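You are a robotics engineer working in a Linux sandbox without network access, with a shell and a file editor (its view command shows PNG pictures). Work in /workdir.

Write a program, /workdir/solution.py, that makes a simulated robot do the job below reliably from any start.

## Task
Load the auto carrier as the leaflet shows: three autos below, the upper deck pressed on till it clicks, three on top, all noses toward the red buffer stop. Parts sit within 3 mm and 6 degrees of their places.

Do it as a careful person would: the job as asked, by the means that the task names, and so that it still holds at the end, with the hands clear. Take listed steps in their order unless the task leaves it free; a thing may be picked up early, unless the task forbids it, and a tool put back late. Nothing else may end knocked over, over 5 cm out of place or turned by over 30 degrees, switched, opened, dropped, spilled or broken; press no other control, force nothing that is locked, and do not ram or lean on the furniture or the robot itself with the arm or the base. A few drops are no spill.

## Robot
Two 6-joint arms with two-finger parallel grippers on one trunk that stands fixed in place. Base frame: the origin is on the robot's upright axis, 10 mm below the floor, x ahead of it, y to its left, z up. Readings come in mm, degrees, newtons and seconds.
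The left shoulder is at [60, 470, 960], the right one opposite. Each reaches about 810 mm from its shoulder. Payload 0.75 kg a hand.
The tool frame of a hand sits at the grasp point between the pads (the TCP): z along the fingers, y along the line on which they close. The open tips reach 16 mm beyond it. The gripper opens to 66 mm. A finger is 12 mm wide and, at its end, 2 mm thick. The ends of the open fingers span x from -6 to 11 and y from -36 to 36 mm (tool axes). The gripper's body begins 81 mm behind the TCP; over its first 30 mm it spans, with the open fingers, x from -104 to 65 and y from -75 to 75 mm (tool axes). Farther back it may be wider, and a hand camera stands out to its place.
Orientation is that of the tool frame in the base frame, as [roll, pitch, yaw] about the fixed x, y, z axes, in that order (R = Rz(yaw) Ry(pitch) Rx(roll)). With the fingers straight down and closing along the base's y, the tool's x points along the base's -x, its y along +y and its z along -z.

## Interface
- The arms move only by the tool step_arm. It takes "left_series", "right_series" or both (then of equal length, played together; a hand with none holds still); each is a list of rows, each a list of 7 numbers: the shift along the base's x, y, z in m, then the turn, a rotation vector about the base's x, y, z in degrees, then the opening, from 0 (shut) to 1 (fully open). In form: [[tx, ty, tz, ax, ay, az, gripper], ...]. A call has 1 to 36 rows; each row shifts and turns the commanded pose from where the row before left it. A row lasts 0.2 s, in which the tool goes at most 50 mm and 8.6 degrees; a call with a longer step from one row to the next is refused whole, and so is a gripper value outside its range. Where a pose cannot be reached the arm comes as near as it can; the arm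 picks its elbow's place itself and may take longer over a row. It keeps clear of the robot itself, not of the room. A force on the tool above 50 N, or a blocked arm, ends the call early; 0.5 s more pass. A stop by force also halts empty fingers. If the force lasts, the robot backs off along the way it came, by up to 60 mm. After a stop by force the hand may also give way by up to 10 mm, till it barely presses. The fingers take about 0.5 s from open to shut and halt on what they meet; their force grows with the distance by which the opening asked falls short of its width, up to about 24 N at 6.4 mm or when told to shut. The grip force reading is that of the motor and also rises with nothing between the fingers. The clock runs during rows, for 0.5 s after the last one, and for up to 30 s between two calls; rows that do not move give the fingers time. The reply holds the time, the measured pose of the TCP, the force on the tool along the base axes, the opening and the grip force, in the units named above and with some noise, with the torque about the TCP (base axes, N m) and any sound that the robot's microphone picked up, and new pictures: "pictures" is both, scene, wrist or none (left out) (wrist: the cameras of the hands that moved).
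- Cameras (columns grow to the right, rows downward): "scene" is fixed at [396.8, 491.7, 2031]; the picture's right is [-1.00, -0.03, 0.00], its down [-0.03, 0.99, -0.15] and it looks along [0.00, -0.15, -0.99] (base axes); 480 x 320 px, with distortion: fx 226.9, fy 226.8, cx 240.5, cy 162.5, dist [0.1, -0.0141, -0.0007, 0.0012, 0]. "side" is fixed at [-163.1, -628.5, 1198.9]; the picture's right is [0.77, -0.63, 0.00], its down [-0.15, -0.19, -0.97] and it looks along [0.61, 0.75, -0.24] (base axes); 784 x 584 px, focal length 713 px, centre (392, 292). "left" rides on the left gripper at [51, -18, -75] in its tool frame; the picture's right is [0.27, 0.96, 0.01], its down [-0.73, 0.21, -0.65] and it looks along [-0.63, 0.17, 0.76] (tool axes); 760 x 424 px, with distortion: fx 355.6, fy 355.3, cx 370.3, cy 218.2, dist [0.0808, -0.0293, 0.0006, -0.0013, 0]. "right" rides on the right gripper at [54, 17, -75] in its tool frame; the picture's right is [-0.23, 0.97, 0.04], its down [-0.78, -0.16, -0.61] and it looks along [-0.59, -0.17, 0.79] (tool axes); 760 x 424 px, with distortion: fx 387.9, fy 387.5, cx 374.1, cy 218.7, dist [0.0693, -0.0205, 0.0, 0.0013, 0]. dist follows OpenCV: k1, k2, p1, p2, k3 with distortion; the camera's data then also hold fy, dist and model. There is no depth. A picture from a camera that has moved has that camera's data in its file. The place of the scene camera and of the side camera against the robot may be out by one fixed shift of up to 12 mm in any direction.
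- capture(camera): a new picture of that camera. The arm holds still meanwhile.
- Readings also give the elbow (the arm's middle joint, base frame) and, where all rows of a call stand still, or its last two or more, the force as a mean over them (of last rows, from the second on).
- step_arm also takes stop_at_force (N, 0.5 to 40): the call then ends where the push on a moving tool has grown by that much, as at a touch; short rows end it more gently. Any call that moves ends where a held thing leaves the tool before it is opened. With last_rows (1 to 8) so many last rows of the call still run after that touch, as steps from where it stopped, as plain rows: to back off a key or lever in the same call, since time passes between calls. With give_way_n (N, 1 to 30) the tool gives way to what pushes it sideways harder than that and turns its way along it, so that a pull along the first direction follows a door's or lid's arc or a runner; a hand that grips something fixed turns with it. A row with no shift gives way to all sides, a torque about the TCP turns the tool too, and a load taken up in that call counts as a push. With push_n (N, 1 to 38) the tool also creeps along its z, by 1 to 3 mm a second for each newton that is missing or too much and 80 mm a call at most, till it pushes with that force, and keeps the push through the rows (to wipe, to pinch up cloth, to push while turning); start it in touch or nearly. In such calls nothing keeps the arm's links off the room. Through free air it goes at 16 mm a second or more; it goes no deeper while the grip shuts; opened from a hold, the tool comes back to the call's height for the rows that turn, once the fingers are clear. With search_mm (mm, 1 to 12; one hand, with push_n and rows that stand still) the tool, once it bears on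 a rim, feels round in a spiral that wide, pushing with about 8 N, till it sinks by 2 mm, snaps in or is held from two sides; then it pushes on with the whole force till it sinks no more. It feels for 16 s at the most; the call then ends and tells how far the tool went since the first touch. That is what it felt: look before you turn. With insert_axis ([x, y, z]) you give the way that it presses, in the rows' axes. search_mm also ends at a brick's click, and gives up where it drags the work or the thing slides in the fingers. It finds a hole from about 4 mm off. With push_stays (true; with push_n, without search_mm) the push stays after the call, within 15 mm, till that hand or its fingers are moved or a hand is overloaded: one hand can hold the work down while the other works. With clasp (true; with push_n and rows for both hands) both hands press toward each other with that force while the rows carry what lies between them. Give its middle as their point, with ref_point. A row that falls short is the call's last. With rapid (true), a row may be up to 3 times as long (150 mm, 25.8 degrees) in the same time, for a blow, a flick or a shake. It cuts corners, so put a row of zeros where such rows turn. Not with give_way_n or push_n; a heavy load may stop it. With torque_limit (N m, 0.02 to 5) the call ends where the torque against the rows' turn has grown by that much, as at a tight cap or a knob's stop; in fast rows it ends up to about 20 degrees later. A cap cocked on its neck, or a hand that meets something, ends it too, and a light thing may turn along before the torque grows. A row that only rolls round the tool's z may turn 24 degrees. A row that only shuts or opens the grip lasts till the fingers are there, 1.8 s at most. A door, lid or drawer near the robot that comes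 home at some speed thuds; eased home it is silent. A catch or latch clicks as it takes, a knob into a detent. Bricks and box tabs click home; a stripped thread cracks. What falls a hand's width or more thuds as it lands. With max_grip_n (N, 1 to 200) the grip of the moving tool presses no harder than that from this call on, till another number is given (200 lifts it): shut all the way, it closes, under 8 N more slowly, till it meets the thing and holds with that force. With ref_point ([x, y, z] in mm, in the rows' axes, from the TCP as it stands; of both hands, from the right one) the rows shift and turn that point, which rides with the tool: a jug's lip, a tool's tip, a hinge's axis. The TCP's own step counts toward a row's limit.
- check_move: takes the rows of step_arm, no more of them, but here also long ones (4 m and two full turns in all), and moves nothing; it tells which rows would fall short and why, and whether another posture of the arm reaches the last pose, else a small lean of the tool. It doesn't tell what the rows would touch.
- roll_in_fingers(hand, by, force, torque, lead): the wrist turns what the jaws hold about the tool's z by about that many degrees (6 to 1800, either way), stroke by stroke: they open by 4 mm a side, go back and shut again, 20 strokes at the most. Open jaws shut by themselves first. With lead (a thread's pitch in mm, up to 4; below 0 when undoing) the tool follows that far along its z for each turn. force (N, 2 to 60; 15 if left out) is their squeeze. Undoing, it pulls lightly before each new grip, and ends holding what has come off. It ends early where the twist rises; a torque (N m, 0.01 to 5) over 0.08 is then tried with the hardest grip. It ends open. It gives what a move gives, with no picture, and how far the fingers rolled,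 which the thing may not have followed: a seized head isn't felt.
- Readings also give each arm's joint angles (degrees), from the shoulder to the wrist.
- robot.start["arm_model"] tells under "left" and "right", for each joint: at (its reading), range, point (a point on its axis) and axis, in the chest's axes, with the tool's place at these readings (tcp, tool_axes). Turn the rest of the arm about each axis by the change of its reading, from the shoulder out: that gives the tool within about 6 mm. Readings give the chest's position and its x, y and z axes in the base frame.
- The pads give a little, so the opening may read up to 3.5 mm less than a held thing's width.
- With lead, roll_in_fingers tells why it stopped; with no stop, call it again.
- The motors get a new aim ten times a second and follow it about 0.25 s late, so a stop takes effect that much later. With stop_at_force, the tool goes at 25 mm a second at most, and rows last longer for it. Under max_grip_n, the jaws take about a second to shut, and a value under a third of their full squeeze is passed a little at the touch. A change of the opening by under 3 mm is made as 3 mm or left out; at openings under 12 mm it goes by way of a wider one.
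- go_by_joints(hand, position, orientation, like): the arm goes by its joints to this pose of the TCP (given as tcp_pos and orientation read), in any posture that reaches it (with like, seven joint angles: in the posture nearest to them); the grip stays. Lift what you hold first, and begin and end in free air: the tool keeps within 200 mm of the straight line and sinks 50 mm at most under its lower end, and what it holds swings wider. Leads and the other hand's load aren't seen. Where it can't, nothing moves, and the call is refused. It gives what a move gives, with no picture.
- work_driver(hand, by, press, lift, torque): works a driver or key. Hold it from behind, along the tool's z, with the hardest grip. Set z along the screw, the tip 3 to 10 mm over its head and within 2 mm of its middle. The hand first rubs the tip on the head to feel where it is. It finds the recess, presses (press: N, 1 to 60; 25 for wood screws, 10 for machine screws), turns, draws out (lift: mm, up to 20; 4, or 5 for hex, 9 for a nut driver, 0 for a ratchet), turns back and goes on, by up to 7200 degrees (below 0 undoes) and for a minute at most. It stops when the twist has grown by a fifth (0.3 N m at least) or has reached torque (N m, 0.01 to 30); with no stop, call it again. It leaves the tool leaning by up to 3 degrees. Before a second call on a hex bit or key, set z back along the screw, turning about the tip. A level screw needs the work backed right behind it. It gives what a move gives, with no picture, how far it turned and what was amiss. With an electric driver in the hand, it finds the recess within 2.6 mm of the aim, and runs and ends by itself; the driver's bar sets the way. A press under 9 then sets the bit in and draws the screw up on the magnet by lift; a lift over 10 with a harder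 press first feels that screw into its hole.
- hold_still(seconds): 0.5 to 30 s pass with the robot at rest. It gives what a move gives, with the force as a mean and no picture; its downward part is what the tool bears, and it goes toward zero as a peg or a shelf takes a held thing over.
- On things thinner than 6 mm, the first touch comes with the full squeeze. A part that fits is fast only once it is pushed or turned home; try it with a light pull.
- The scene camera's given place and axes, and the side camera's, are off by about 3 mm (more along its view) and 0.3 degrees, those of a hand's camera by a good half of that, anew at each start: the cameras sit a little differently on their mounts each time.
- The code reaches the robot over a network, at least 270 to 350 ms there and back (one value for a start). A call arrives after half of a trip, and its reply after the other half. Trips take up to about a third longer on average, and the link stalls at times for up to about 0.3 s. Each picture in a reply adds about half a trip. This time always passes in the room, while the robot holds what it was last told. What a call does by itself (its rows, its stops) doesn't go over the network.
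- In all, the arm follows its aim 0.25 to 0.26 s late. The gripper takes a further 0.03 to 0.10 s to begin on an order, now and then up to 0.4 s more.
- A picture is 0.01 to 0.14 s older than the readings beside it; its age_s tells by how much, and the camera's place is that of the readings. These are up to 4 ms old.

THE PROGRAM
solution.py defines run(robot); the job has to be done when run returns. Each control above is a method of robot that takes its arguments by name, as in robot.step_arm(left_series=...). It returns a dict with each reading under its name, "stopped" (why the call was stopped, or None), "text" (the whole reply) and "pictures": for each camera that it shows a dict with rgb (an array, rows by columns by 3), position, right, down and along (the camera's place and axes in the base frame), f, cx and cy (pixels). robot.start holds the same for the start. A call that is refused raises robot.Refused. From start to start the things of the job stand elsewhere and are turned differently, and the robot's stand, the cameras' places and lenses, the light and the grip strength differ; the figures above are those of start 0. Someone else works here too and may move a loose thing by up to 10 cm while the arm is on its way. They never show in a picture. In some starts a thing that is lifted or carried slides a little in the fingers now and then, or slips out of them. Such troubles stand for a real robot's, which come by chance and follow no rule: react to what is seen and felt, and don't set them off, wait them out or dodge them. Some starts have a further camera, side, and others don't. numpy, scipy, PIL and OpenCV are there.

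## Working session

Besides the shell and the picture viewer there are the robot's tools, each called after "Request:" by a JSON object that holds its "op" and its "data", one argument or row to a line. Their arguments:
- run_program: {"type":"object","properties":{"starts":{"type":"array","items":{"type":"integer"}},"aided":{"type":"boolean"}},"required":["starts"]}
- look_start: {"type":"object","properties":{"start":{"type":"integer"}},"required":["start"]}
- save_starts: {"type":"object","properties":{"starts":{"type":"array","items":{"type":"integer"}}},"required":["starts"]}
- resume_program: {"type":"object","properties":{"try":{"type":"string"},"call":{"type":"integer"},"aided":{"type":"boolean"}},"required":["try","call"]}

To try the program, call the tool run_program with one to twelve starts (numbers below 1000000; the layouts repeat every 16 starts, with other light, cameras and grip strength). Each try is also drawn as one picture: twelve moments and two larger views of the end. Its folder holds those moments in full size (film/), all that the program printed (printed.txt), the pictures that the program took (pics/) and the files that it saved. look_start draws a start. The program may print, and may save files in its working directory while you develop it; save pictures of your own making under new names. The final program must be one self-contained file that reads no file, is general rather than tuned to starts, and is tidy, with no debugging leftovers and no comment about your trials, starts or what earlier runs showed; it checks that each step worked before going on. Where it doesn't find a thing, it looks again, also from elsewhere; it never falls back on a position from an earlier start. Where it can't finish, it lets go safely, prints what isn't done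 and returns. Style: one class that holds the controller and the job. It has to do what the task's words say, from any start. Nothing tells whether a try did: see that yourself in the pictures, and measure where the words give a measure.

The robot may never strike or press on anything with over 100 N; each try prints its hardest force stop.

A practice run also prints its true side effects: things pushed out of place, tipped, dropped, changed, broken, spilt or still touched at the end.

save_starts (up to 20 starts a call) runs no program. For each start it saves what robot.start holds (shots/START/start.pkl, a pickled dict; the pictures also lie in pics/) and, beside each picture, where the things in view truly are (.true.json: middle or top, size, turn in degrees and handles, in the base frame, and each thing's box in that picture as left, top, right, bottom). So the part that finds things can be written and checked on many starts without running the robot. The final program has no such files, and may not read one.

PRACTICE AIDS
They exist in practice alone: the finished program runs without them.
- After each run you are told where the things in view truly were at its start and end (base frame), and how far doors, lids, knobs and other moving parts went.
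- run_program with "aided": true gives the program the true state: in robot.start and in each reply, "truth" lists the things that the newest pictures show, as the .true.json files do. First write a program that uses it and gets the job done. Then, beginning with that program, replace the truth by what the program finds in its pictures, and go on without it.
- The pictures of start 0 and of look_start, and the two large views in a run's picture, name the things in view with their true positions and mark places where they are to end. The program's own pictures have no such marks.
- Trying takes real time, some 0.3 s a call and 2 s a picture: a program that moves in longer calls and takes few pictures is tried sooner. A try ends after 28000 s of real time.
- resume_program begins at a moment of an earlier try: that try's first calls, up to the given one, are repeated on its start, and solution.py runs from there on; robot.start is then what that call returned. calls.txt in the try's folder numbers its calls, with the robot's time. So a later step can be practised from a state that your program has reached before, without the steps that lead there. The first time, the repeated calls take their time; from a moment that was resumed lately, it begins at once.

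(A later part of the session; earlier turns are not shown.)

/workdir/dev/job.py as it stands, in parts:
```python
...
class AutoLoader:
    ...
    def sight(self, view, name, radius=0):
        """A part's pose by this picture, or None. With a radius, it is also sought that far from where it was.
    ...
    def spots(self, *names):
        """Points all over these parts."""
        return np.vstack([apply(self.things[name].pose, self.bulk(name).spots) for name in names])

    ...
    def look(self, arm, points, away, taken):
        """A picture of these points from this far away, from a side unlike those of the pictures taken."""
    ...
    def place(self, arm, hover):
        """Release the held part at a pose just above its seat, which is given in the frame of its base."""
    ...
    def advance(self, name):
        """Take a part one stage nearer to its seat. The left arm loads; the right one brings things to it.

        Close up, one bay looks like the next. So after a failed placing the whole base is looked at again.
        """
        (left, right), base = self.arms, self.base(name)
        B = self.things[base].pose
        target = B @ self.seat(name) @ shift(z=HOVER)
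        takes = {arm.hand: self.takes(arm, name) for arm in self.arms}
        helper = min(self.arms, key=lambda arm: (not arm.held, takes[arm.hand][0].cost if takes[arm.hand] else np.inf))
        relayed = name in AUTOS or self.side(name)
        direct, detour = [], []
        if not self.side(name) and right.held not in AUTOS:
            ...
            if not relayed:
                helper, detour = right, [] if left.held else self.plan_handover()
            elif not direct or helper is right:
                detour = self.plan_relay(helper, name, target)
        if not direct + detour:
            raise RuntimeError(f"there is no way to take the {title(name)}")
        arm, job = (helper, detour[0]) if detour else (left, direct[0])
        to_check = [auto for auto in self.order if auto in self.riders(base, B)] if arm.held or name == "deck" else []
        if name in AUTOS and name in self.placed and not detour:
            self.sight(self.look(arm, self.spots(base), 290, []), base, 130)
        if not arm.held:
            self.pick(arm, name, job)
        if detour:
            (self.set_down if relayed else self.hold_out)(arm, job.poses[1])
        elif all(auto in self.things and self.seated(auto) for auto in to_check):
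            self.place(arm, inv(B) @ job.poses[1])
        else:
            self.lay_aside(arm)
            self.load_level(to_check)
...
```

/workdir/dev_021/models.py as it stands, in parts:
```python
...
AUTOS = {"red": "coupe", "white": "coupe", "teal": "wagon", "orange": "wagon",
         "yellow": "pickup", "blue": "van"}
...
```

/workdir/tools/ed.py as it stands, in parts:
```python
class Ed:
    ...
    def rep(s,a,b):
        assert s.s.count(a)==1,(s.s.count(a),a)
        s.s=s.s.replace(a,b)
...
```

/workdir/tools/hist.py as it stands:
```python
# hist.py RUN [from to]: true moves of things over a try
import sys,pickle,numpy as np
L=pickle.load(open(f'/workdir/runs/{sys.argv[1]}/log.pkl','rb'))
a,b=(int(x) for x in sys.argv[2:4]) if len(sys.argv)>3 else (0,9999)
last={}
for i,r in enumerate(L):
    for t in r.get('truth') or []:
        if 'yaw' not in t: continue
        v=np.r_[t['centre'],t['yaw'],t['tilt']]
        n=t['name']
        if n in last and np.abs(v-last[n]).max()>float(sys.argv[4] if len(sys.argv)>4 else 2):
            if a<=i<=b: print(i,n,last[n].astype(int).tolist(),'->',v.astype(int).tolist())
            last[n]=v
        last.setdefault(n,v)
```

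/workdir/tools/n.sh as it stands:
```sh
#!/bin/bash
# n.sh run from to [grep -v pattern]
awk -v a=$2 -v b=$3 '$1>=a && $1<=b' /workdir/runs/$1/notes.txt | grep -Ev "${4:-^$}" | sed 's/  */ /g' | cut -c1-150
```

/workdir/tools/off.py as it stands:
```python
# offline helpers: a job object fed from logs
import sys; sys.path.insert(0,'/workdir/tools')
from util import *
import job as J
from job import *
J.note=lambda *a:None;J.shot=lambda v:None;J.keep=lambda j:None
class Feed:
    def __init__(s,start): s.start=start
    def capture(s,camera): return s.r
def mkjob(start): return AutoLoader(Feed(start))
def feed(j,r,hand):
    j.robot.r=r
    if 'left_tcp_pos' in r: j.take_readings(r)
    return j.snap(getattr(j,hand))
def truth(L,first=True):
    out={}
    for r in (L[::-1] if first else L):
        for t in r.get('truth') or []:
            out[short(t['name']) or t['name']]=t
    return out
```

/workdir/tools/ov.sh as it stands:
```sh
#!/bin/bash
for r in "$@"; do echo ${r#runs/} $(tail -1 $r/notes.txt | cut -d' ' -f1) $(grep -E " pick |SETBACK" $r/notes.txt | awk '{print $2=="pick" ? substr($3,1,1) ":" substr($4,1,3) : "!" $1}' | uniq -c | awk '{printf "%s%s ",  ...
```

Request:
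{"op": "run_program", "data": {
  "starts": [57,60,61,62],
  "aided": true
}}

```text
start 57: the program ran to its end; ended at 778 s after 345 calls; force stops 0; side effects: none; picture: runs/022_start57/film.png
truly, at the start (base frame, mm): auto carrier middle [467.0, 260.0, 811.0], turned 106.0 degrees; red model coupe middle [521.0, -202.0, 806.0], turned -40.0 degrees; teal model wagon middle [439.0, -65.0, 804.0], turned 9.0 degrees; yellow model pickup middle [516.0, -137.0, 806.0], turned -29.0 degrees; blue model van middle [458.0, -190.0, 804.0], turned 8.0 degrees; white model coupe middle [430.0, 13.0, 806.0], turned 107.0 degrees; orange model wagon middle [484.0, -1.0, 806.0], turned -61.0 degrees; upper deck middle [571.0, -90.0, 810.0], turned 105.0 degrees; board of autos middle [517.0, -99.0, 795.0], turned -80.0 degrees; sliding door of the long model boxcar middle [620.0, 303.0, 824.0], slid to 0.0 (shut 0.0, open 25.0); long model boxcar middle [635.0, 306.0, 821.0], turned -79.0 degrees; plain end truck of the long model boxcar middle [648.0, 243.0, 801.0], turned to 0.0 degrees (shut -15.0, open 15.0); brake end truck of the long model boxcar middle [623.0, 369.0, 801.0], turned to 0.0 degrees (shut -15.0, open 15.0); roofwalk model boxcar middle [674.0, 298.0, 820.0], turned -79.0 degrees; model auto transporter middle [722.0, -175.0, 893.0], turned -87.0 degrees; tweezer leg middle [677.0, -8.0, 796.0], turned to -0.0 degrees (shut 0.0, open 3.0)
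truly, at the end (base frame, mm): auto carrier middle [466.0, 260.0, 811.0], turned 107.0 degrees; red model coupe middle [486.0, 193.0, 834.0], turned 107.0 degrees; teal model wagon middle [466.0, 261.0, 834.0], turned 107.0 degrees; yellow model pickup middle [446.0, 327.0, 834.0], turned 106.0 degrees; blue model van middle [486.0, 193.0, 856.0], turned 107.0 degrees; white model coupe middle [466.0, 260.0, 856.0], turned 107.0 degrees; orange model wagon middle [445.0, 327.0, 856.0], turned 107.0 degrees; upper deck middle [466.0, 260.0, 839.0], turned 107.0 degrees; board of autos middle [517.0, -98.0, 795.0], turned -80.0 degrees; auto carrier leaflet middle [383.0, 660.0, 924.0], turned -80.0 degrees; sliding door of the long model boxcar middle [620.0, 303.0, 824.0], slid to 0.0 (shut 0.0, open 25.0)
truly, parts that move: sliding door of the long model boxcar slides from 0 (shut) to 25 (open) mm: 0 at the start, 0 to 0 on the way, 0 at the end; plain end truck of the long model boxcar turns from -15 (shut) to 15 (open) degrees: 0 at the start, 0 to 0 on the way, 0 at the end; brake end truck of the long model boxcar turns from -15 (shut) to 15 (open) degrees: 0 at the start, 0 to 0 on the way, 0 at the end; tweezer leg turns from 0 (shut) to 3 (open) degrees: -0 at the start, -0 to -0 on the way, -0 at the end; inner brake end wheelset of the long model boxcar turns from 0 (shut) to 360 (open) degrees: 0 at the start, 0 to 0 on the way, 0 at the end; outer brake end wheelset of the long model boxcar turns from 0 (shut) to 360 (open) degrees: 0 at the start, 0 to 0 on the way, 0 at the end; inner plain end wheelset of the long model boxcar turns from 0 (shut) to 360 (open) degrees: 0 at the start, 0 to 0 on the way, 0 at the end; outer plain end wheelset of the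 long model boxcar turns from 0 (shut) to 360 (open) degrees: 0 at the start, 0 to 0 on the way, 0 at the end
sabotage mode 0
The carrier is loaded.
calls 345 pics 96 real 766 cpu 122

start 60: the program ran to its end; ended at 1250 s after 342 calls; force stops 0; side effects: none; picture: runs/022_start60/film.png
truly, at the start (base frame, mm): auto carrier middle [491.0, 179.0, 820.0], turned -127.0 degrees; red model coupe middle [369.0, -32.0, 815.0], turned 73.0 degrees; orange model wagon middle [412.0, -275.0, 815.0], turned -20.0 degrees; yellow model pickup middle [411.0, -30.0, 815.0], turned -85.0 degrees; blue model van middle [439.0, -118.0, 815.0], turned 105.0 degrees; white model coupe middle [460.0, -213.0, 815.0], turned 171.0 degrees; teal model wagon middle [397.0, -127.0, 815.0], turned 94.0 degrees; upper deck middle [516.0, -129.0, 820.0], turned 99.0 degrees; board of autos middle [456.0, -138.0, 804.0], turned -81.0 degrees; sliding door of the long model boxcar middle [675.0, 166.0, 834.0], slid to -0.0 (shut 0.0, open 26.0); tweezer leg middle [646.0, -129.0, 805.0], turned to -0.0 degrees (shut 0.0, open 3.0); plain end truck of the long model boxcar middle [682.0, 98.0, 810.0], turned to 0.0 degrees (shut -15.0, open 15.0); long model boxcar middle [691.0, 164.0, 830.0], turned -98.0 degrees; steel tweezers middle [653.0, -129.0, 802.0], turned 174.0 degrees; model auto transporter middle [678.0, -322.0, 890.0], turned -91.0 degrees; roofwalk model boxcar middle [725.0, 144.0, 829.0], turned -98.0 degrees
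truly, at the end (base frame, mm): auto carrier middle [491.0, 180.0, 820.0], turned -127.0 degrees; red model coupe middle [490.0, 180.0, 843.0], turned -126.0 degrees; orange model wagon middle [489.0, 181.0, 856.0], turned -128.0 degrees; yellow model pickup middle [448.0, 124.0, 843.0], turned -128.0 degrees; blue model van middle [439.0, -118.0, 815.0], turned 105.0 degrees; white model coupe middle [460.0, -213.0, 815.0], turned 171.0 degrees; teal model wagon middle [397.0, -127.0, 815.0], turned 94.0 degrees; upper deck middle [516.0, -129.0, 820.0], turned 99.0 degrees; board of autos middle [456.0, -138.0, 804.0], turned -81.0 degrees; model auto transporter middle [678.0, -322.0, 890.0], turned -91.0 degrees; auto carrier leaflet middle [550.0, 565.0, 927.0], turned -98.0 degrees; painting stand middle [678.0, -322.0, 855.0], turned -91.0 degrees
truly, parts that move: sliding door of the long model boxcar slides from 0 (shut) to 26 (open) mm: -0 at the start, -0 to -0 on the way, -0 at the end; tweezer leg turns from 0 (shut) to 3 (open) degrees: -0 at the start, -0 to -0 on the way, -0 at the end; plain end truck of the long model boxcar turns from -15 (shut) to 15 (open) degrees: 0 at the start, 0 to 0 on the way, 0 at the end; brake end truck of the long model boxcar turns from -15 (shut) to 15 (open) degrees: 0 at the start, 0 to 0 on the way, 0 at the end; inner plain end wheelset of the long model boxcar turns from 0 (shut) to 360 (open) degrees: 0 at the start, 0 to 0 on the way, 0 at the end; outer plain end wheelset of the long model boxcar turns from 0 (shut) to 360 (open) degrees: 0 at the start, 0 to 0 on the way, 0 at the end; inner brake end wheelset of the long model boxcar turns from 0 (shut) to 360 (open) degrees: 0 at the start, 0 to 0 on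 the way, 0 at the end; outer brake end wheelset of the lightly chipped mo turns from 0 (shut) to 360 (open) degrees: -0 at the start, -0 to -0 on the way, -0 at the end
sabotage mode 0
Stopped, as the red coupe could not be put in its place. Not done: the autos below, the upper deck, the autos on top.
calls 342 pics 124 real 1266 cpu 433

start 61: the program ran to its end; ended at 678 s after 287 calls; force stops 0; side effects: none; picture: runs/022_start61/film.png
truly, at the start (base frame, mm): auto carrier middle [466.0, 274.0, 824.0], turned -3.0 degrees; red model coupe middle [360.0, -55.0, 817.0], turned 146.0 degrees; orange model wagon middle [400.0, -295.0, 817.0], turned 105.0 degrees; yellow model pickup middle [408.0, -208.0, 817.0], turned -153.0 degrees; blue model van middle [378.0, -149.0, 817.0], turned -38.0 degrees; white model coupe middle [322.0, -248.0, 817.0], turned -127.0 degrees; teal model wagon middle [425.0, -90.0, 817.0], turned 58.0 degrees; upper deck middle [494.0, -116.0, 822.0], turned -105.0 degrees; sliding door of the long model boxcar middle [624.0, 201.0, 834.0], slid to 0.0 (shut 0.0, open 24.0); board of autos middle [409.0, -170.0, 805.0], turned -95.0 degrees; long model boxcar middle [640.0, 200.0, 831.0], turned -94.0 degrees; plain end truck of the long model boxcar middle [636.0, 137.0, 811.0], turned to 0.0 degrees (shut -15.0, open 15.0); roofwalk model boxcar middle [676.0, 183.0, 831.0], turned -94.0 degrees; heavily chipped model boxcar middle [713.0, 181.0, 831.0], turned -94.0 degrees; model auto transporter middle [586.0, -310.0, 904.0], turned -97.0 degrees; paint-stained mixing cup middle [722.0, 282.0, 822.0], turned -94.0 degrees
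truly, at the end (base frame, mm): auto carrier middle [467.0, 274.0, 824.0], turned -3.0 degrees; red model coupe middle [392.0, 278.0, 848.0], turned -3.0 degrees; orange model wagon middle [466.0, 274.0, 849.0], turned -3.0 degrees; yellow model pickup middle [540.0, 270.0, 849.0], turned -3.0 degrees; blue model van middle [391.0, 278.0, 871.0], turned -3.0 degrees; white model coupe middle [466.0, 274.0, 872.0], turned -3.0 degrees; teal model wagon middle [540.0, 271.0, 873.0], turned -3.0 degrees; upper deck middle [466.0, 274.0, 854.0], turned -3.0 degrees; board of autos middle [410.0, -170.0, 805.0], turned -95.0 degrees; model auto transporter middle [586.0, -310.0, 904.0], turned -97.0 degrees; painting stand middle [586.0, -310.0, 864.0], turned -97.0 degrees; auto carrier leaflet middle [470.0, 586.0, 931.0], turned -94.0 degrees; kit box lid middle [567.0, -581.0, 849.0], turned -99.0 degrees; sliding door of the long model boxcar middle [624.0, 201.0, 834.0], slid to 0.0 (shut 0.0, open 24.0); kit box middle [567.0, -581.0, 831.0], turned -99.0 degrees; long model boxcar middle [640.0, 200.0, 831.0], turned -94.0 degrees
truly, parts that move: sliding door of the long model boxcar slides from 0 (shut) to 24 (open) mm: 0 at the start, 0 to 0 on the way, 0 at the end; plain end truck of the long model boxcar turns from -15 (shut) to 15 (open) degrees: 0 at the start, 0 to 0 on the way, 0 at the end; tweezer leg turns from 0 (shut) to 3 (open) degrees: -0 at the start, -0 to -0 on the way, -0 at the end; brake end truck of the long model boxcar turns from -15 (shut) to 15 (open) degrees: -0 at the start, -0 to -0 on the way, 0 at the end; outer plain end wheelset of the long model boxcar turns from 0 (shut) to 360 (open) degrees: 0.1 at the start, 0.1 to 0.1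 on the way, 0.1 at the end; inner plain end wheelset of the long model boxcar turns from 0 (shut) to 360 (open) degrees: 0.1 at the start, 0.1 to 0.1 on the way, 0.1 at the end
sabotage mode 1
The carrier is loaded.
calls 287 pics 79 real 666 cpu 87

start 62: the program ran to its end; ended at 1392 s after 443 calls; force stops 0; side effects: auto blue on the floor; picture: runs/022_start62/film.png
truly, at the start (base frame, mm): auto carrier middle [468.0, 225.0, 826.0], turned -5.0 degrees; red model coupe middle [321.0, -71.0, 817.0], turned -41.0 degrees; orange model wagon middle [321.0, -150.0, 819.0], turned 46.0 degrees; yellow model pickup middle [362.0, -230.0, 819.0], turned -156.0 degrees; blue model van middle [300.0, -236.0, 819.0], turned 109.0 degrees; white model coupe middle [339.0, 28.0, 818.0], turned 26.0 degrees; teal model wagon middle [388.0, -14.0, 819.0], turned -85.0 degrees; upper deck middle [482.0, -59.0, 824.0], turned -117.0 degrees; board of autos middle [398.0, -120.0, 808.0], turned -96.0 degrees; sliding door of the long model boxcar middle [626.0, 219.0, 839.0], slid to 0.0 (shut 0.0, open 26.0); plain end truck of the long model boxcar middle [633.0, 150.0, 815.0], turned to 0.0 degrees (shut -15.0, open 15.0); long model boxcar middle [642.0, 216.0, 835.0], turned -98.0 degrees; model auto transporter middle [591.0, -229.0, 893.0], turned -97.0 degrees; roofwalk model boxcar middle [677.0, 196.0, 834.0], turned -98.0 degrees; tweezer leg middle [595.0, -75.0, 810.0], turned to -0.0 degrees (shut 0.0, open 3.0); brake end truck of the long model boxcar middle [652.0, 283.0, 815.0], turned to 0.0 degrees (shut -15.0, open 15.0)
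truly, at the end (base frame, mm): auto carrier middle [466.0, 215.0, 826.0], turned -1.0 degrees; red model coupe middle [396.0, 217.0, 848.0], turned -1.0 degrees; orange model wagon middle [465.0, 216.0, 848.0], turned -2.0 degrees; yellow model pickup middle [534.0, 214.0, 849.0], turned -1.0 degrees; blue model van middle [271.0, -172.0, 13.0], turned 96.0 degrees; white model coupe middle [534.0, 214.0, 871.0], turned -2.0 degrees; teal model wagon middle [416.0, -29.0, 819.0], turned -1.0 degrees; upper deck middle [465.0, 215.0, 853.0], turned -1.0 degrees; board of autos middle [397.0, -121.0, 808.0], turned -96.0 degrees; model auto transporter middle [591.0, -229.0, 893.0], turned -97.0 degrees; kit box lid middle [531.0, -510.0, 852.0], turned -63.0 degrees; kit box middle [531.0, -510.0, 834.0], turned -63.0 degrees; painting stand middle [591.0, -229.0, 859.0], turned -97.0 degrees; sliding door of the long model boxcar middle [626.0, 219.0, 839.0], slid to 0.0 (shut 0.0, open 26.0); resin floor casting middle [662.0, -305.0, 807.0], turned -101.0 degrees
truly, parts that move: sliding door of the long model boxcar slides from 0 (shut) to 26 (open) mm: 0 at the start, 0 to 0 on the way, 0 at the end; plain end truck of the long model boxcar turns from -15 (shut) to 15 (open) degrees: 0 at the start, 0 to 0 on the way, 0 at the end; tweezer leg turns from 0 (shut) to 3 (open) degrees: -0 at the start, -0 to -0 on the way, -0 at the end; brake end truck of the long model boxcar turns from -15 (shut) to 15 (open) degrees: 0 at the start, 0 to 0 on the way, 0 at the end; outer brake end wheelset of the long model boxcar turns from 0 (shut) to 360 (open) degrees: 0 at the start, 0 to 0.3 on the way, 0.3 at the end; outer brake end wheelset of the roofwalk model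 box turns from 0 (shut) to 360 (open) degrees: 0 at the start, 0 to 0.2 on the way, 0.2 at the end; outer plain end wheelset of the long model boxcar turns from 0 (shut) to 360 (open) degrees: 0.3 at the start, 0.3 to 0.3 on the way, 0.3 at the end; inner brake end wheelset of the long model boxcar turns from 0 (shut) to 360 (open) degrees: 0.2 at the start, 0.2 to 0.2 on the way, 0.2 at the end
sabotage mode 2
Stopped, as the blue van could not be put in its place. Not done: the autos on top.
calls 443 pics 140 real 1448 cpu 384
```

```bash
cd /workdir && export OMP_NUM_THREADS=1 OPENBLAS_NUM_THREADS=1 && tools/ov.sh runs/022_start60 runs/022_start62 | cut -c1-2600; python3 tools/hist.py 022_start62 170 443 9 | head -70
```

```text
022_start60 342 l:red r:ora l:orax2 l:yel !147 !161 !177 !191 !207 !221 !237 !251 !267 !281 !297 !311 !327 !341
022_start62 443 l:red r:ora l:ora r:yel l:yel r:dec l:dec r:blu l:blu l:whi l:tea !245 l:blu !270 l:blu !280 l:blu !290 l:blu !312 !327 !342 !356 !371 !385 !399 !414 !428 !442
191 blue model van [300, -236, 819, 109, 0] -> [377, 101, 842, 90, 1]
193 blue model van [377, 101, 842, 90, 1] -> [380, 104, 830, 90, 1]
194 blue model van [380, 104, 830, 90, 1] -> [380, 104, 818, 90, 1]
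208 blue model van [380, 104, 818, 90, 1] -> [403, 230, 900, -5, 2]
210 blue model van [403, 230, 900, -5, 2] -> [398, 231, 884, -5, 1]
213 blue model van [398, 231, 884, -5, 1] -> [398, 232, 871, -5, 1]
225 white model coupe [339, 28, 818, 26, 11] -> [537, 222, 903, -4, 1]
227 white model coupe [537, 222, 903, -4, 1] -> [537, 221, 883, -5, 1]
230 white model coupe [537, 221, 883, -5, 1] -> [536, 220, 871, -5, 1]
243 teal model wagon [388, -14, 819, -85, 0] -> [547, 162, 922, 58, 34]
244 teal model wagon [547, 162, 922, 58, 34] -> [604, 213, 903, -5, 0]
246 teal model wagon [604, 213, 903, -5, 0] -> [333, 126, 975, 104, 14]
248 teal model wagon [333, 126, 975, 104, 14] -> [263, 167, 993, 119, 21]
250 teal model wagon [263, 167, 993, 119, 21] -> [268, 190, 914, 120, 22]
252 teal model wagon [268, 190, 914, 120, 22] -> [198, 66, 927, 60, 15]
254 teal model wagon [198, 66, 927, 60, 15] -> [416, -29, 844, -1, 1]
256 teal model wagon [416, -29, 844, -1, 1] -> [416, -29, 828, -1, 2]
291 auto carrier [468, 225, 826, -5, 1] -> [466, 215, 826, -1, 1]
291 red model coupe [400, 231, 850, -5, 1] -> [396, 216, 848, 0, 1]
291 orange model wagon [468, 226, 853, -5, 2] -> [465, 215, 848, -1, 1]
291 blue model van [398, 232, 871, -5, 1] -> [396, 216, 869, -2, 1]
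291 upper deck [467, 226, 856, -5, 1] -> [465, 215, 853, -1, 1]
300 blue model van [396, 216, 869, -2, 1] -> [328, 220, 903, 0, 3]
302 blue model van [328, 220, 903, 0, 3] -> [328, 220, 884, -1, 4]
308 blue model van [328, 220, 884, -1, 4] -> [327, 218, 871, -1, 4]
309 blue model van [327, 218, 871, -1, 4] -> [289, -50, 26, -9, 163]
310 blue model van [289, -50, 26, -9, 163] -> [271, -172, 13, 96, 180]
```

```bash
cd /workdir && export OMP_NUM_THREADS=1 OPENBLAS_NUM_THREADS=1 && tools/n.sh 022_start62 244 313 drive | grep -v PRINT | cut -c1-130; echo; tools/n.sh 022_start60 25 150 drive | grep -v "PRINT\|relay\|miss\|hold" | cut -c1-130
```

```text
245 hold 1 0.60 0.52 238 [ 0.11 -0.56 0.16 1.04 0.07 0.47]
245 see deck 1 0.33 0.10 55 [ 0.65 -0.18 0.02 -0.01 0.05 0.03] 
245 SETBACK the deck is not where it was
247 see deck 68 0.70 0.79 260 [398. 230. 839.] 
249 see deck 63 0.49 0.59 219 [ 0.33 0.56 -0.07 0.06 0.31 0.15] 
251 see blue 32 0.84 0.61 86 [71.02 -4.89 -2.31 0.44 -0.19 0.29] 
251 see deck 1 0.34 0.38 125 [-0.25 0.35 -0.32 0.13 0.29 0.08] 
255 hold 1 0.59 0.72 240 [ 0.46 0.27 -1.54 1.07 -0.28 -0.06]
262 see deck 3 0.62 0.71 252 [-1.54 1.31 -0.36 -0.08 -0.08 -0.02] 
262 pick left blue 9.11 side 0 roll (-8, 0) [ 0. -0.56 5.31] lean 4.95 34
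264 see blue 35 0.73 0.69 170 [-2.17 -0.07 3.66 -2.38 -0.2 0.06] 
266 see blue 32 0.67 0.55 201 [ 0.18 0.35 -0.36 -0.16 -0.87 -0.39] 
269 gripped 25.60 20.91 [ 1.36 -0.49 5.8 ]
270 SETBACK the fingers missed the blue van
272 see deck 3 0.68 0.75 265 [-0.91 -0.95 0.46 0.69 -0.05 0.51] 
272 pick left blue 6.57 side 0 roll (-2, 0) [ 0. -0.14 3.91] lean 9.99 34
274 see blue 37 0.80 0.74 172 [-0.64 -1.22 0.3 0.17 0.96 0.59] 
276 see blue 34 0.79 0.69 172 [-0.24 -1.07 0.07 -0.98 -0.14 0.39] 
279 gripped 25.40 20.91 [ 1.06 -0.13 4.15]
280 SETBACK the fingers missed the blue van
282 see deck 3 0.67 0.78 264 [-0.9 -1.19 0.22 0.68 -0.02 0.54] 
282 pick left blue 7.07 side 0 roll (0, 0) [ 0. -0. 2.92] lean 5.00 34
284 see blue 38 0.81 0.75 162 [ 0.17 -1.22 0.76 1.06 -0.52 0.75] 
286 see blue 33 0.71 0.62 163 [-0.29 -1.54 -0.94 -0.08 0.83 0.33] 
289 gripped 28.20 20.90 [-0.18 -0. 2.49]
290 SETBACK the fingers missed the blue van
292 see deck 71 0.67 0.71 267 [ -2.85 -12.43 1.27 1.8 -0.02 3.43] 
292 pick left blue 7.61 side 0 roll (2, 0) [0. 0.14 4.66] lean 19.99 34
294 see blue 38 0.82 0.75 183 [69.07 -2.81 -4.41 -3.5 1.17 -0.61] 
296 see blue 38 0.77 0.74 174 [ 0.38 0.09 1.49 -1.49 0.25 0.32] 
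299 gripped 19.50 20.90 [0.41 0.12 5.31]
301 hold 1 0.77 0.73 130 [-0.64 -0.26 -0.13 -0.14 0.03 0.55]
301 see deck 1 0.68 0.66 77 [-0.01 -0.35 -1.72 0.32 -0.31 0.18] 
305 hold 1 0.78 0.71 131 [-0.02 -0.02 -0.03 -0.2 0.01 0.09]
305 see deck 1 0.38 0.63 61 [ 0.12 -0.05 -0.66 0.11 -0.12 -0.03] 
305 miss [0.17 1.02 2.93 0.17 0.96 3.09]
307 hold 1 0.78 0.69 131 [-0.01 -0.03 -0.03 -0.05 0.07 0.01]
307 see deck 1 0.34 0.63 58 [-0.25 -0.14 -0.41 0.06 -0.06 -0.08] 
307 miss [1.1 0.43 3.47 1.1 0.48 3.46]
308 miss [ 0.8 -0.82 -1.65 0.8 -0.81 -1.7 ]
309 text heard: thud, thud
312 see blue 2 0.02 0.03 4 [ 0.06 2.4 -0.07 -0.71 0.13 1.26] 
312 SETBACK the blue van is not where it was put

25 see deck 15 0.83 0.82 423 [ 521. -136. 808.] 
25 see red 4 0.71 0.64 116 [370. -29. 800.] 
25 see white 4 0.96 0.87 223 [ 463. -211. 801.] 
25 see teal 4 0.76 0.57 224 [ 397. -125. 802.] 
25 see orange 6 0.55 0.19 228 [ 451. -213. 860.] 
25 see yellow 2 0.72 0.66 99 [409. -30. 805.] 
25 see blue 4 0.62 0.63 58 [ 439. -115. 802.] 
25 survey [-0.95 -0.05 0.13 2.69 -0.38 -0.13] [0.13 0.69 0.41] 0.98 798.80
27 see deck 3 0.87 0.78 564 [ 1.88 -1.36 0.97 0.02 -1.57 -0.12] 
27 see red 6 0.59 0.47 105 [-4.14 5.01 -6.91 0.75 -2.1 -0.58] 
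27 see white 2 0.90 0.82 194 [-0.71 -0.18 -0.65 -0.91 0.58 0.1 ] 
27 see teal 10 0.77 0.52 190 [-1.33 0.79 -1.87 0.63 -0.33 0.41] 
27 see orange 8 0.58 0.19 156 [ 399. -144. 806.] 
27 see yellow 4 0.69 0.54 81 [-1.19 0.93 -1.91 -1.41 0.04 -0. ] 
27 see blue 6 0.68 0.62 55 [-0.73 0.8 -2.28 0.72 -0.96 1.21] 
27 survey [-0.93 -0.04 0.19 2.65 -0.33 0.48] [0.14 0.69 0.45] 0.98 798.84
30 see deck 3 0.84 0.81 531 [ 0.28 0.24 0.44 -0. 0.91 -0.05] 
30 see red 6 0.74 0.57 160 [-0.99 1.14 -4.38 1.46 -1.14 -0.08] 
30 see white 2 0.86 0.77 161 [ 0.2 -0.51 -1.4 2.59 -0.54 0.66] 
30 see teal 2 0.86 0.58 200 [-0.1 -0.2 -1.67 -0.06 -0.56 0.27] 
30 see orange 8 0.81 0.64 195 [ 412. -275. 802.] 
30 see yellow 4 0.69 0.61 93 [ 0.68 -0.65 2.7 0.69 0.29 -0.54] 
30 see blue 2 0.82 0.66 87 [ 1.72 -0.77 7.57 -1.85 -0.13 1.23] 
30 survey [-0.89 0.18 -0.01 2.56 -0.43 0.77] [0.15 0.68 0.49] 0.97 798.12
32 see deck 3 0.78 0.81 388 [-0.6 0.43 -0.19 -0.16 0.63 0. ] 
32 see red 2 0.86 0.74 173 [ 1.18 -0.58 0.83 -0.15 -1.64 0.03] 
32 see white 2 0.85 0.73 182 [ 1.58 -1.32 -3.03 -0.45 -0.81 0.59] 
32 see teal 2 0.89 0.60 307 [ 0.61 -0.21 -1.03 -0.49 0.49 -0.38] 
32 see orange 2 0.81 0.63 324 [ 0.59 0.43 0.39 -1.01 -0.18 0.67] 
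32 see yellow 2 0.78 0.73 138 [ 0.76 -0.33 0.39 -0.68 -0.71 -0.44] 
32 see blue 2 0.84 0.73 110 [ 0.55 0.22 -0.52 -0.41 -2.09 -0.63] 
32 survey [-0.88 0.26 -0.16 2.53 -0.44 0.86] [0.15 0.69 0.47] 0.97 798.59
32 redness 65 0.23
32 redness 79 0.97
32 see carrier 1 0.70 0.80 368 [-0.6 0.19 0.23 0.63 1.51 -0.24] 
32 see carrier 1 0.61 0.77 517 [ 1.56 -0.64 1.12 -4.51 -5.79 0.15] 
32 see red 1 0.60 0.60 117 [-6.65 -3.68 -9.57 -0.4 0.8 -0.3 ] 
32 see yellow 1 0.58 0.61 85 [-0.28 2.49 -0.55 1.98 0.38 -0.02] 
32 see carrier 1 0.64 0.78 577 [ 0.09 -0.91 -0.89 -0.98 -1.84 0.02] 
32 see red 1 0.63 0.54 109 [ 1.1 3.34 4.95 0.06 -0.81 0.13] 
32 see yellow 1 0.76 0.58 116 [-1.29 -3.45 -3.26 0.16 -0.29 0.5 ] 
32 see carrier 1 0.63 0.76 541 [-0.22 -0.63 -1.64 -0.52 -0.82 -0.01] 
32 see red 1 0.67 0.56 126 [ 2.55 6.23 6.33 0.77 -1.36 0.2 ] 
32 see yellow 1 0.78 0.58 121 [-1.15 -2.73 -2.98 -0.01 0.29 0.02] 
32 see carrier 1 0.65 0.68 209 [ 2.82 -5.61 -0.82 4.58 6.11 -0.33] 
32 see carrier 1 0.58 0.70 246 [ 5.1 -5.5 0.31 3.46 4.78 0.03] 
32 pick left red 1.24 side 0 roll (-2, 0) [ 0. -0.14 4.66] lean 19.99 34
35 see red 2 0.89 0.77 319 [ 4.14 1.09 -1.77 0.51 -1.37 -0.14] 
37 see red 2 0.84 0.67 291 [ 0.75 0.06 -0.65 0.22 -0.4 0.09] 
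40 gripped 19.90 21.24 [ 0.3 -0.14 4.59]
43 see carrier 1 0.49 0.70 196 [ 1.04 1.19 1.34 1.27 -0.18 -0.08] 
46 see carrier 1 0.42 0.75 163 [-0.47 -1.94 -2.78 0.88 1.17 0.3 ] 
49 see carrier 1 0.44 0.77 165 [-0.62 -1.63 -2.44 0.37 1.37 0.24] 
54 see red 2 0.90 0.78 321 [ 1.49 1.35 -3.39 4.39 2.26 1.22] 
54 see carrier 1 0.35 0.61 284 [-0.22 -0.5 1.42 1.28 -1.8 0.41] 
54 seated? red [ 1.06 0.43 -5.24 -5.31 1.29 1.07]
56 see red 2 0.85 0.72 307 [-0.57 1.13 1. -0.06 -0.43 -0.2 ] 
56 see carrier 1 0.27 0.57 249 [ 0.59 1.2 0.87 1.85 -0.02 0.2 ] 
56 seated? red [-0.27 0.51 -4.7 -5.32 1.13 0.94]
59 see blue 1 0.84 0.73 121 [ 0.11 -0.09 -0.4 -0.37 -2.48 -0.37] 
59 see teal 1 0.85 0.68 204 [-0.16 -0.04 -0.72 0.86 0.2 -0.46] 
59 see yellow 1 0.73 0.69 112 [ 0.41 -0.52 -0.43 -1.98 -1.55 -0.3 ] 
59 pick right orange 2.75 side 0 roll (0, 0) [0. 0. 4.83] lean 30.00 34
61 see orange 2 0.88 0.76 478 [ 0.84 0.21 -0.49 0.22 -2.53 0.59] 
63 see orange 2 0.86 0.74 453 [ 0.17 0.14 0.28 1.3 -0.15 -0.04] 
67 gripped 19.70 21.23 [-0.52 -0. 4.15]
75 pick left orange 1.57 side 0 roll (-2, 0) [ 0. -0.14 5.08] lean 24.98 34
78 see orange 2 0.84 0.74 420 [ 0.26 -1.13 -1.46 -0.22 -3.26 1.1 ] 
80 see orange 2 0.83 0.76 403 [ 0.38 -0.06 0.43 -0.72 -0.09 0.1 ] 
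83 gripped 19.90 21.23 [-0.62 -0.13 5.23]
86 see carrier 1 0.20 0.58 52 [ 1.66 1.75 -0.1 0.16 -0.02 0.03] 
89 see carrier 1 0.38 0.61 73 [ 2.49 2.89 1.3 1.08 2.32 -0.51] 
95 see carrier 1 0.36 0.61 75 [ 1.6 1.14 1.06 0.78 2.58 -0.05] 
100 see orange 2 0.80 0.58 427 [-0.05 -0.27 -5.4 6.22 0.94 1.81] 
100 see carrier 1 0.29 0.58 144 [-0.45 -0.18 -0.08 1.86 1.75 0.23] 
100 seated? orange [-0.02 1.03 -3.51 -6.69 3.63 1.53]
102 see orange 2 0.74 0.77 456 [ 0.66 -1.12 -1.2 -1.8 -1.65 0.11] 
102 see carrier 1 0.31 0.67 154 [-0.76 -0.61 -0.89 1.97 1.36 0.53] 
102 seated? orange [ 0.41 0.05 -3.67 -4.53 2.84 1.37]
104 see orange 2 0.78 0.70 421 [-0.41 0.33 0.9 0.07 -0.79 -0.23] 
104 see carrier 1 0.19 0.42 129 [-0.67 -0.3 0.42 -1.05 -0.53 0.04] 
104 seated? orange [ 0.16 0.52 -3.25 -4.45 2.97 1.28]
106 see carrier 18 0.46 0.64 238 [37.87 54.41 14.05 2.01 -2.37 0.44] 
106 pick left orange 13.92 side 0 roll (4, 0) [-8. 0.28 8.28] lean 19.95 34
108 see orange 10 0.89 0.72 463 [-0.28 0.42 -0.2 0.39 1.45 0.17] 
110 see orange 2 0.87 0.70 447 [-0.16 0.07 -0.05 0.09 1.16 0.07] 
113 gripped 20.40 21.20 [-8.81 0.24 8.82]
115 see carrier 1 0.11 0.63 32 [ 1.12 0.12 1.09 0.77 -0.49 0.07] 
120 see carrier 1 0.19 0.65 44 [ 0.38 -0.77 0.1 -0.2 -0.08 0.19] 
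125 see orange 2 0.80 0.67 430 [-1.14 0.16 -1.71 2.84 1.24 -0.64] 
125 see carrier 1 0.19 0.62 106 [ 2.78 1.07 -0.14 0.05 -0.08 2.58] 
125 seated? orange [ 0.42 -0.44 0.75 -2.38 1.73 -0.84]
125 pick left yellow 1.08 side 0 roll (0, 0) [0. 0. 4.44] lean 25.00 34
127 see yellow 2 0.80 0.80 234 [-0.26 0.15 -1.78 1.03 1.32 -0.35] 
129 see yellow 2 0.73 0.69 219 [ 0.05 1.01 -0.73 1.34 1.75 -0.23] 
132 gripped 20.40 21.20 [0.03 0. 4.6 ]
134 see carrier 1 0.46 0.67 107 [ 3.05 -1.02 -3.39 0.49 -2.73 -1.03] 
134 misfit carrier 18.37
138 see carrier 1 0.42 0.65 106 [-1.88 -2.14 -4.3 2. -1.73 -0.05] 
138 misfit carrier 30.95
140 see carrier 1 0.46 0.66 108 [-1.69 -1.04 -3.55 1.3 -1.26 0.25] 
140 misfit carrier 13.40
145 see yellow 2 0.72 0.66 222 [-1.41 0.11 -5.65 0.28 2.72 -1.35] 
145 see carrier 1 0.33 0.64 185 [-1.03 -0.93 -2.1 0.66 -0.65 -0.07] 
145 seated? yellow [ 1.03 0.23 -6.23 -1.9 0.09 -1.25]
147 see red 6 0.32 0.08 118 [-1.67 -4.08 21.14 8.02 -1.52 -0.17] 
147 SETBACK the red coupe is not where it was put
149 see red 40 0.63 0.16 180 [490. 182. 858.] 
```

```bash
cd /workdir && grep -h "SETBACK" runs/01[6-9]*/notes.txt runs/020*/notes.txt | sed -E 's/^[0-9]+ //; s/(red|white|teal|orange|yellow|blue) (coupe|wagon|pickup|van)/AUTO/; s/\[.*//' | sort | uniq -c | sort -rn | head -30; ls -d runs/01[6-9]* runs/020* | wc -l; grep -E "SETBACK (the (deck|carrier) is not where|something keeps the .* seat)" runs/01[6-9]*/notes.txt runs/020*/notes.txt | cut -c1-120
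```

```text
     32 SETBACK the AUTO is not to be seen
     29 SETBACK the AUTO is not where it was
     23 SETBACK the carrier is not where it was
     19 SETBACK the carrier is not to be seen
     17 SETBACK the AUTO is not where it was put
     17 SETBACK the AUTO has slipped out of the fingers
     13 SETBACK the left hand has no free way
      9 SETBACK the carrier is not where it was put
      3 SETBACK the deck has slipped out of the fingers
      3 SETBACK something holds the left hand back
      2 SETBACK the left arm does not reach 
      2 SETBACK the fingers missed the AUTO
      1 SETBACK the fingers missed the deck
      1 SETBACK the deck is not where it was
      1 SETBACK something keeps the AUTO from its seat
46
runs/016_start34/notes.txt:204 SETBACK the carrier is not where it was
runs/016_start34/notes.txt:210 SETBACK the carrier is not where it was
runs/016_start34/notes.txt:216 SETBACK the carrier is not where it was
runs/016_start35/notes.txt:246 SETBACK the carrier is not where it was
runs/016_start35/notes.txt:252 SETBACK the carrier is not where it was
runs/016_start35/notes.txt:258 SETBACK the carrier is not where it was
runs/016_start35/notes.txt:264 SETBACK the carrier is not where it was
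runs/016_start35/notes.txt:270 SETBACK the carrier is not where it was
runs/016_start35/notes.txt:276 SETBACK the carrier is not where it was
runs/016_start35/notes.txt:282 SETBACK the carrier is not where it was
runs/016_start35/notes.txt:288 SETBACK the carrier is not where it was
runs/016_start35/notes.txt:294 SETBACK the carrier is not where it was
runs/016_start35/notes.txt:300 SETBACK the carrier is not where it was
runs/016_start35/notes.txt:306 SETBACK the carrier is not where it was
runs/016_start35/notes.txt:312 SETBACK the carrier is not where it was
runs/016_start35/notes.txt:318 SETBACK the carrier is not where it was
runs/016_start36/notes.txt:148 SETBACK the carrier is not where it was put
runs/016_start36/notes.txt:188 SETBACK the carrier is not where it was put
runs/016_start36/notes.txt:211 SETBACK the carrier is not where it was put
runs/016_start36/notes.txt:224 SETBACK the carrier is not where it was put
runs/016_start36/notes.txt:355 SETBACK the deck is not where it was
runs/016_start39/notes.txt:147 SETBACK the carrier is not where it was
runs/016_start39/notes.txt:156 SETBACK the carrier is not where it was
runs/016_start39/notes.txt:165 SETBACK the carrier is not where it was
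runs/016_start39/notes.txt:176 SETBACK the carrier is not where it was
runs/016_start39/notes.txt:191 SETBACK the carrier is not where it was
runs/017_start38/notes.txt:241 SETBACK the carrier is not where it was
runs/017_start39/notes.txt:142 SETBACK the carrier is not where it was put
runs/017_start39/notes.txt:146 SETBACK the carrier is not where it was put
runs/017_start39/notes.txt:150 SETBACK the carrier is not where it was put
runs/017_start39/notes.txt:154 SETBACK the carrier is not where it was put
runs/017_start39/notes.txt:158 SETBACK the carrier is not where it was put
runs/019_start53/notes.txt:183 SETBACK the carrier is not where it was
runs/020_start53/notes.txt:217 SETBACK something keeps the blue van from its seat
```

```bash
cd /workdir && export OMP_NUM_THREADS=1 OPENBLAS_NUM_THREADS=1 && python3 tools/dv.py 022_start62:247,249,262,292 022_start60:106,125
```

```text
(no output)
```

View /workdir/view/a.png

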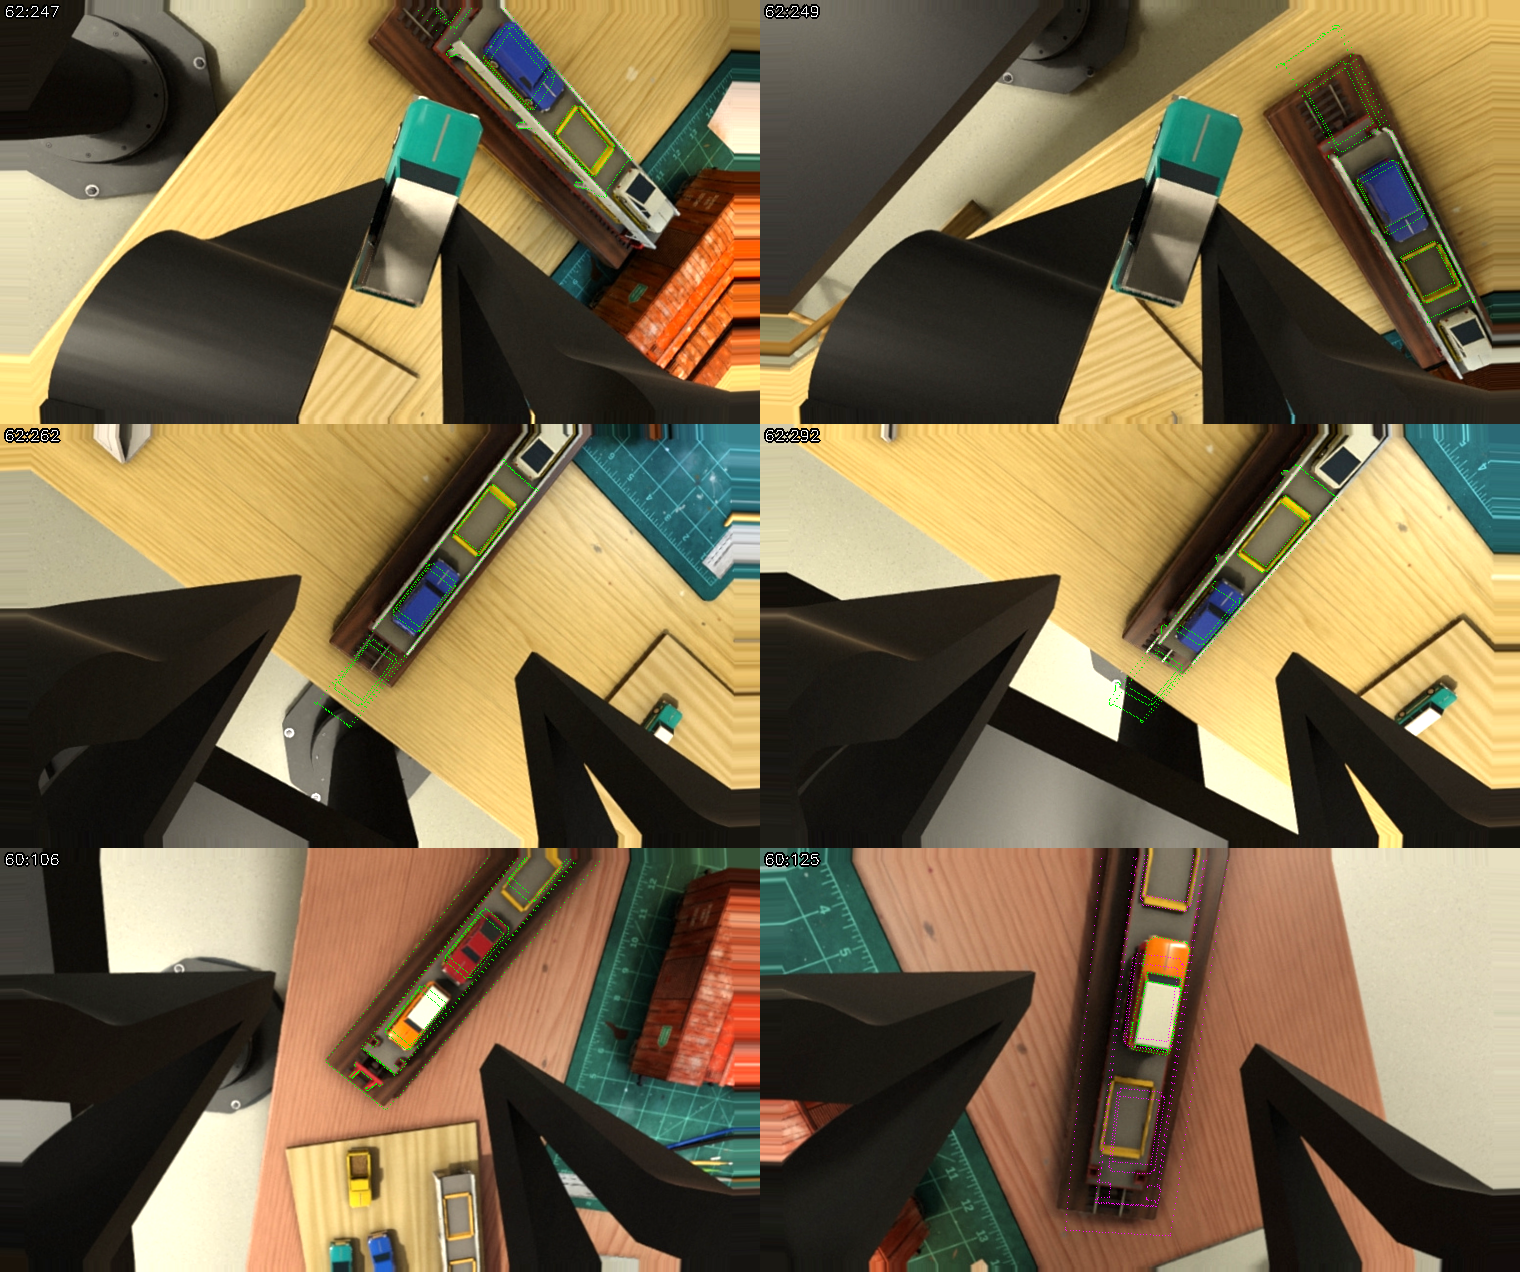

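```bash
cd /workdir && export OMP_NUM_THREADS=1 OPENBLAS_NUM_THREADS=1 && python3 - <<'E'
import sys; sys.path.insert(0,'tools')
from ed import Ed
with Ed('dev/job.py') as e:
    e.rep('''The left arm loads; the right one brings things to it.

        Close up, one bay looks like the next. So after a failed placing the whole base is looked at again.
        """''','''The left arm loads; the right one brings things to it.

        Before the deck goes on, and after a placing was broken off, the autos already on the base must be in place.
        """''')
    e.rep('''        if name in AUTOS and name in self.placed and not detour:
            self.sight(self.look(arm, self.spots(base), 290, []), base, 130)
''','')
E
python3 tools/build.py dev exp/all.py; cat tools/end.py; cat tools/ov.sh; df -h /workdir | tail -1
```

```text
# end.py runs/...: parts that are off their seats at the end of aided tries
import sys,pickle,numpy as np
for run in sys.argv[1:]:
    L=pickle.load(open(run+'/log.pkl','rb'));T={};out=[]
    for r in L:
        for t in r.get('truth') or []: T[t['name']]=t
    c=T['auto carrier'];s=c['size'][0]/300;a=np.radians(c['yaw'])
    for n,t in T.items():
        if n=='upper deck' or n.split()[-1] in ('coupe','wagon','van','pickup') and n.split()[1]=='model':
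            d=np.subtract(t['centre'],c['centre']);x=d[0]*np.cos(a)+d[1]*np.sin(a);y=-d[0]*np.sin(a)+d[1]*np.cos(a);x-=72*s*round(x/72/s);w=(t['yaw']-c['yaw']+90)%180-90
            if np.hypot(x,y)>2.2 or abs(w)>2 or t['tilt']-c['tilt']>(0 if 'deck' in n else 1): out.append('%s x%.1f y%.1f w%d t%d/%d'%(n.split()[0],x,y,w,t['tilt'],c['tilt']))
    if out: print(run[5:],'; '.join(out))
#!/bin/bash
for r in "$@"; do echo ${r#runs/} $(tail -1 $r/notes.txt | cut -d' ' -f1) $(grep -E " pick |SETBACK" $r/notes.txt | awk '{print $2=="pick" ? substr($3,1,1) ":" substr($4,1,3) : "!" $1}' | uniq -c | awk '{printf "%s%s ", $2, ($1>1?"x"$1:"")}'); done
/dev/vda        252G  6.6G   75G   9% /
```

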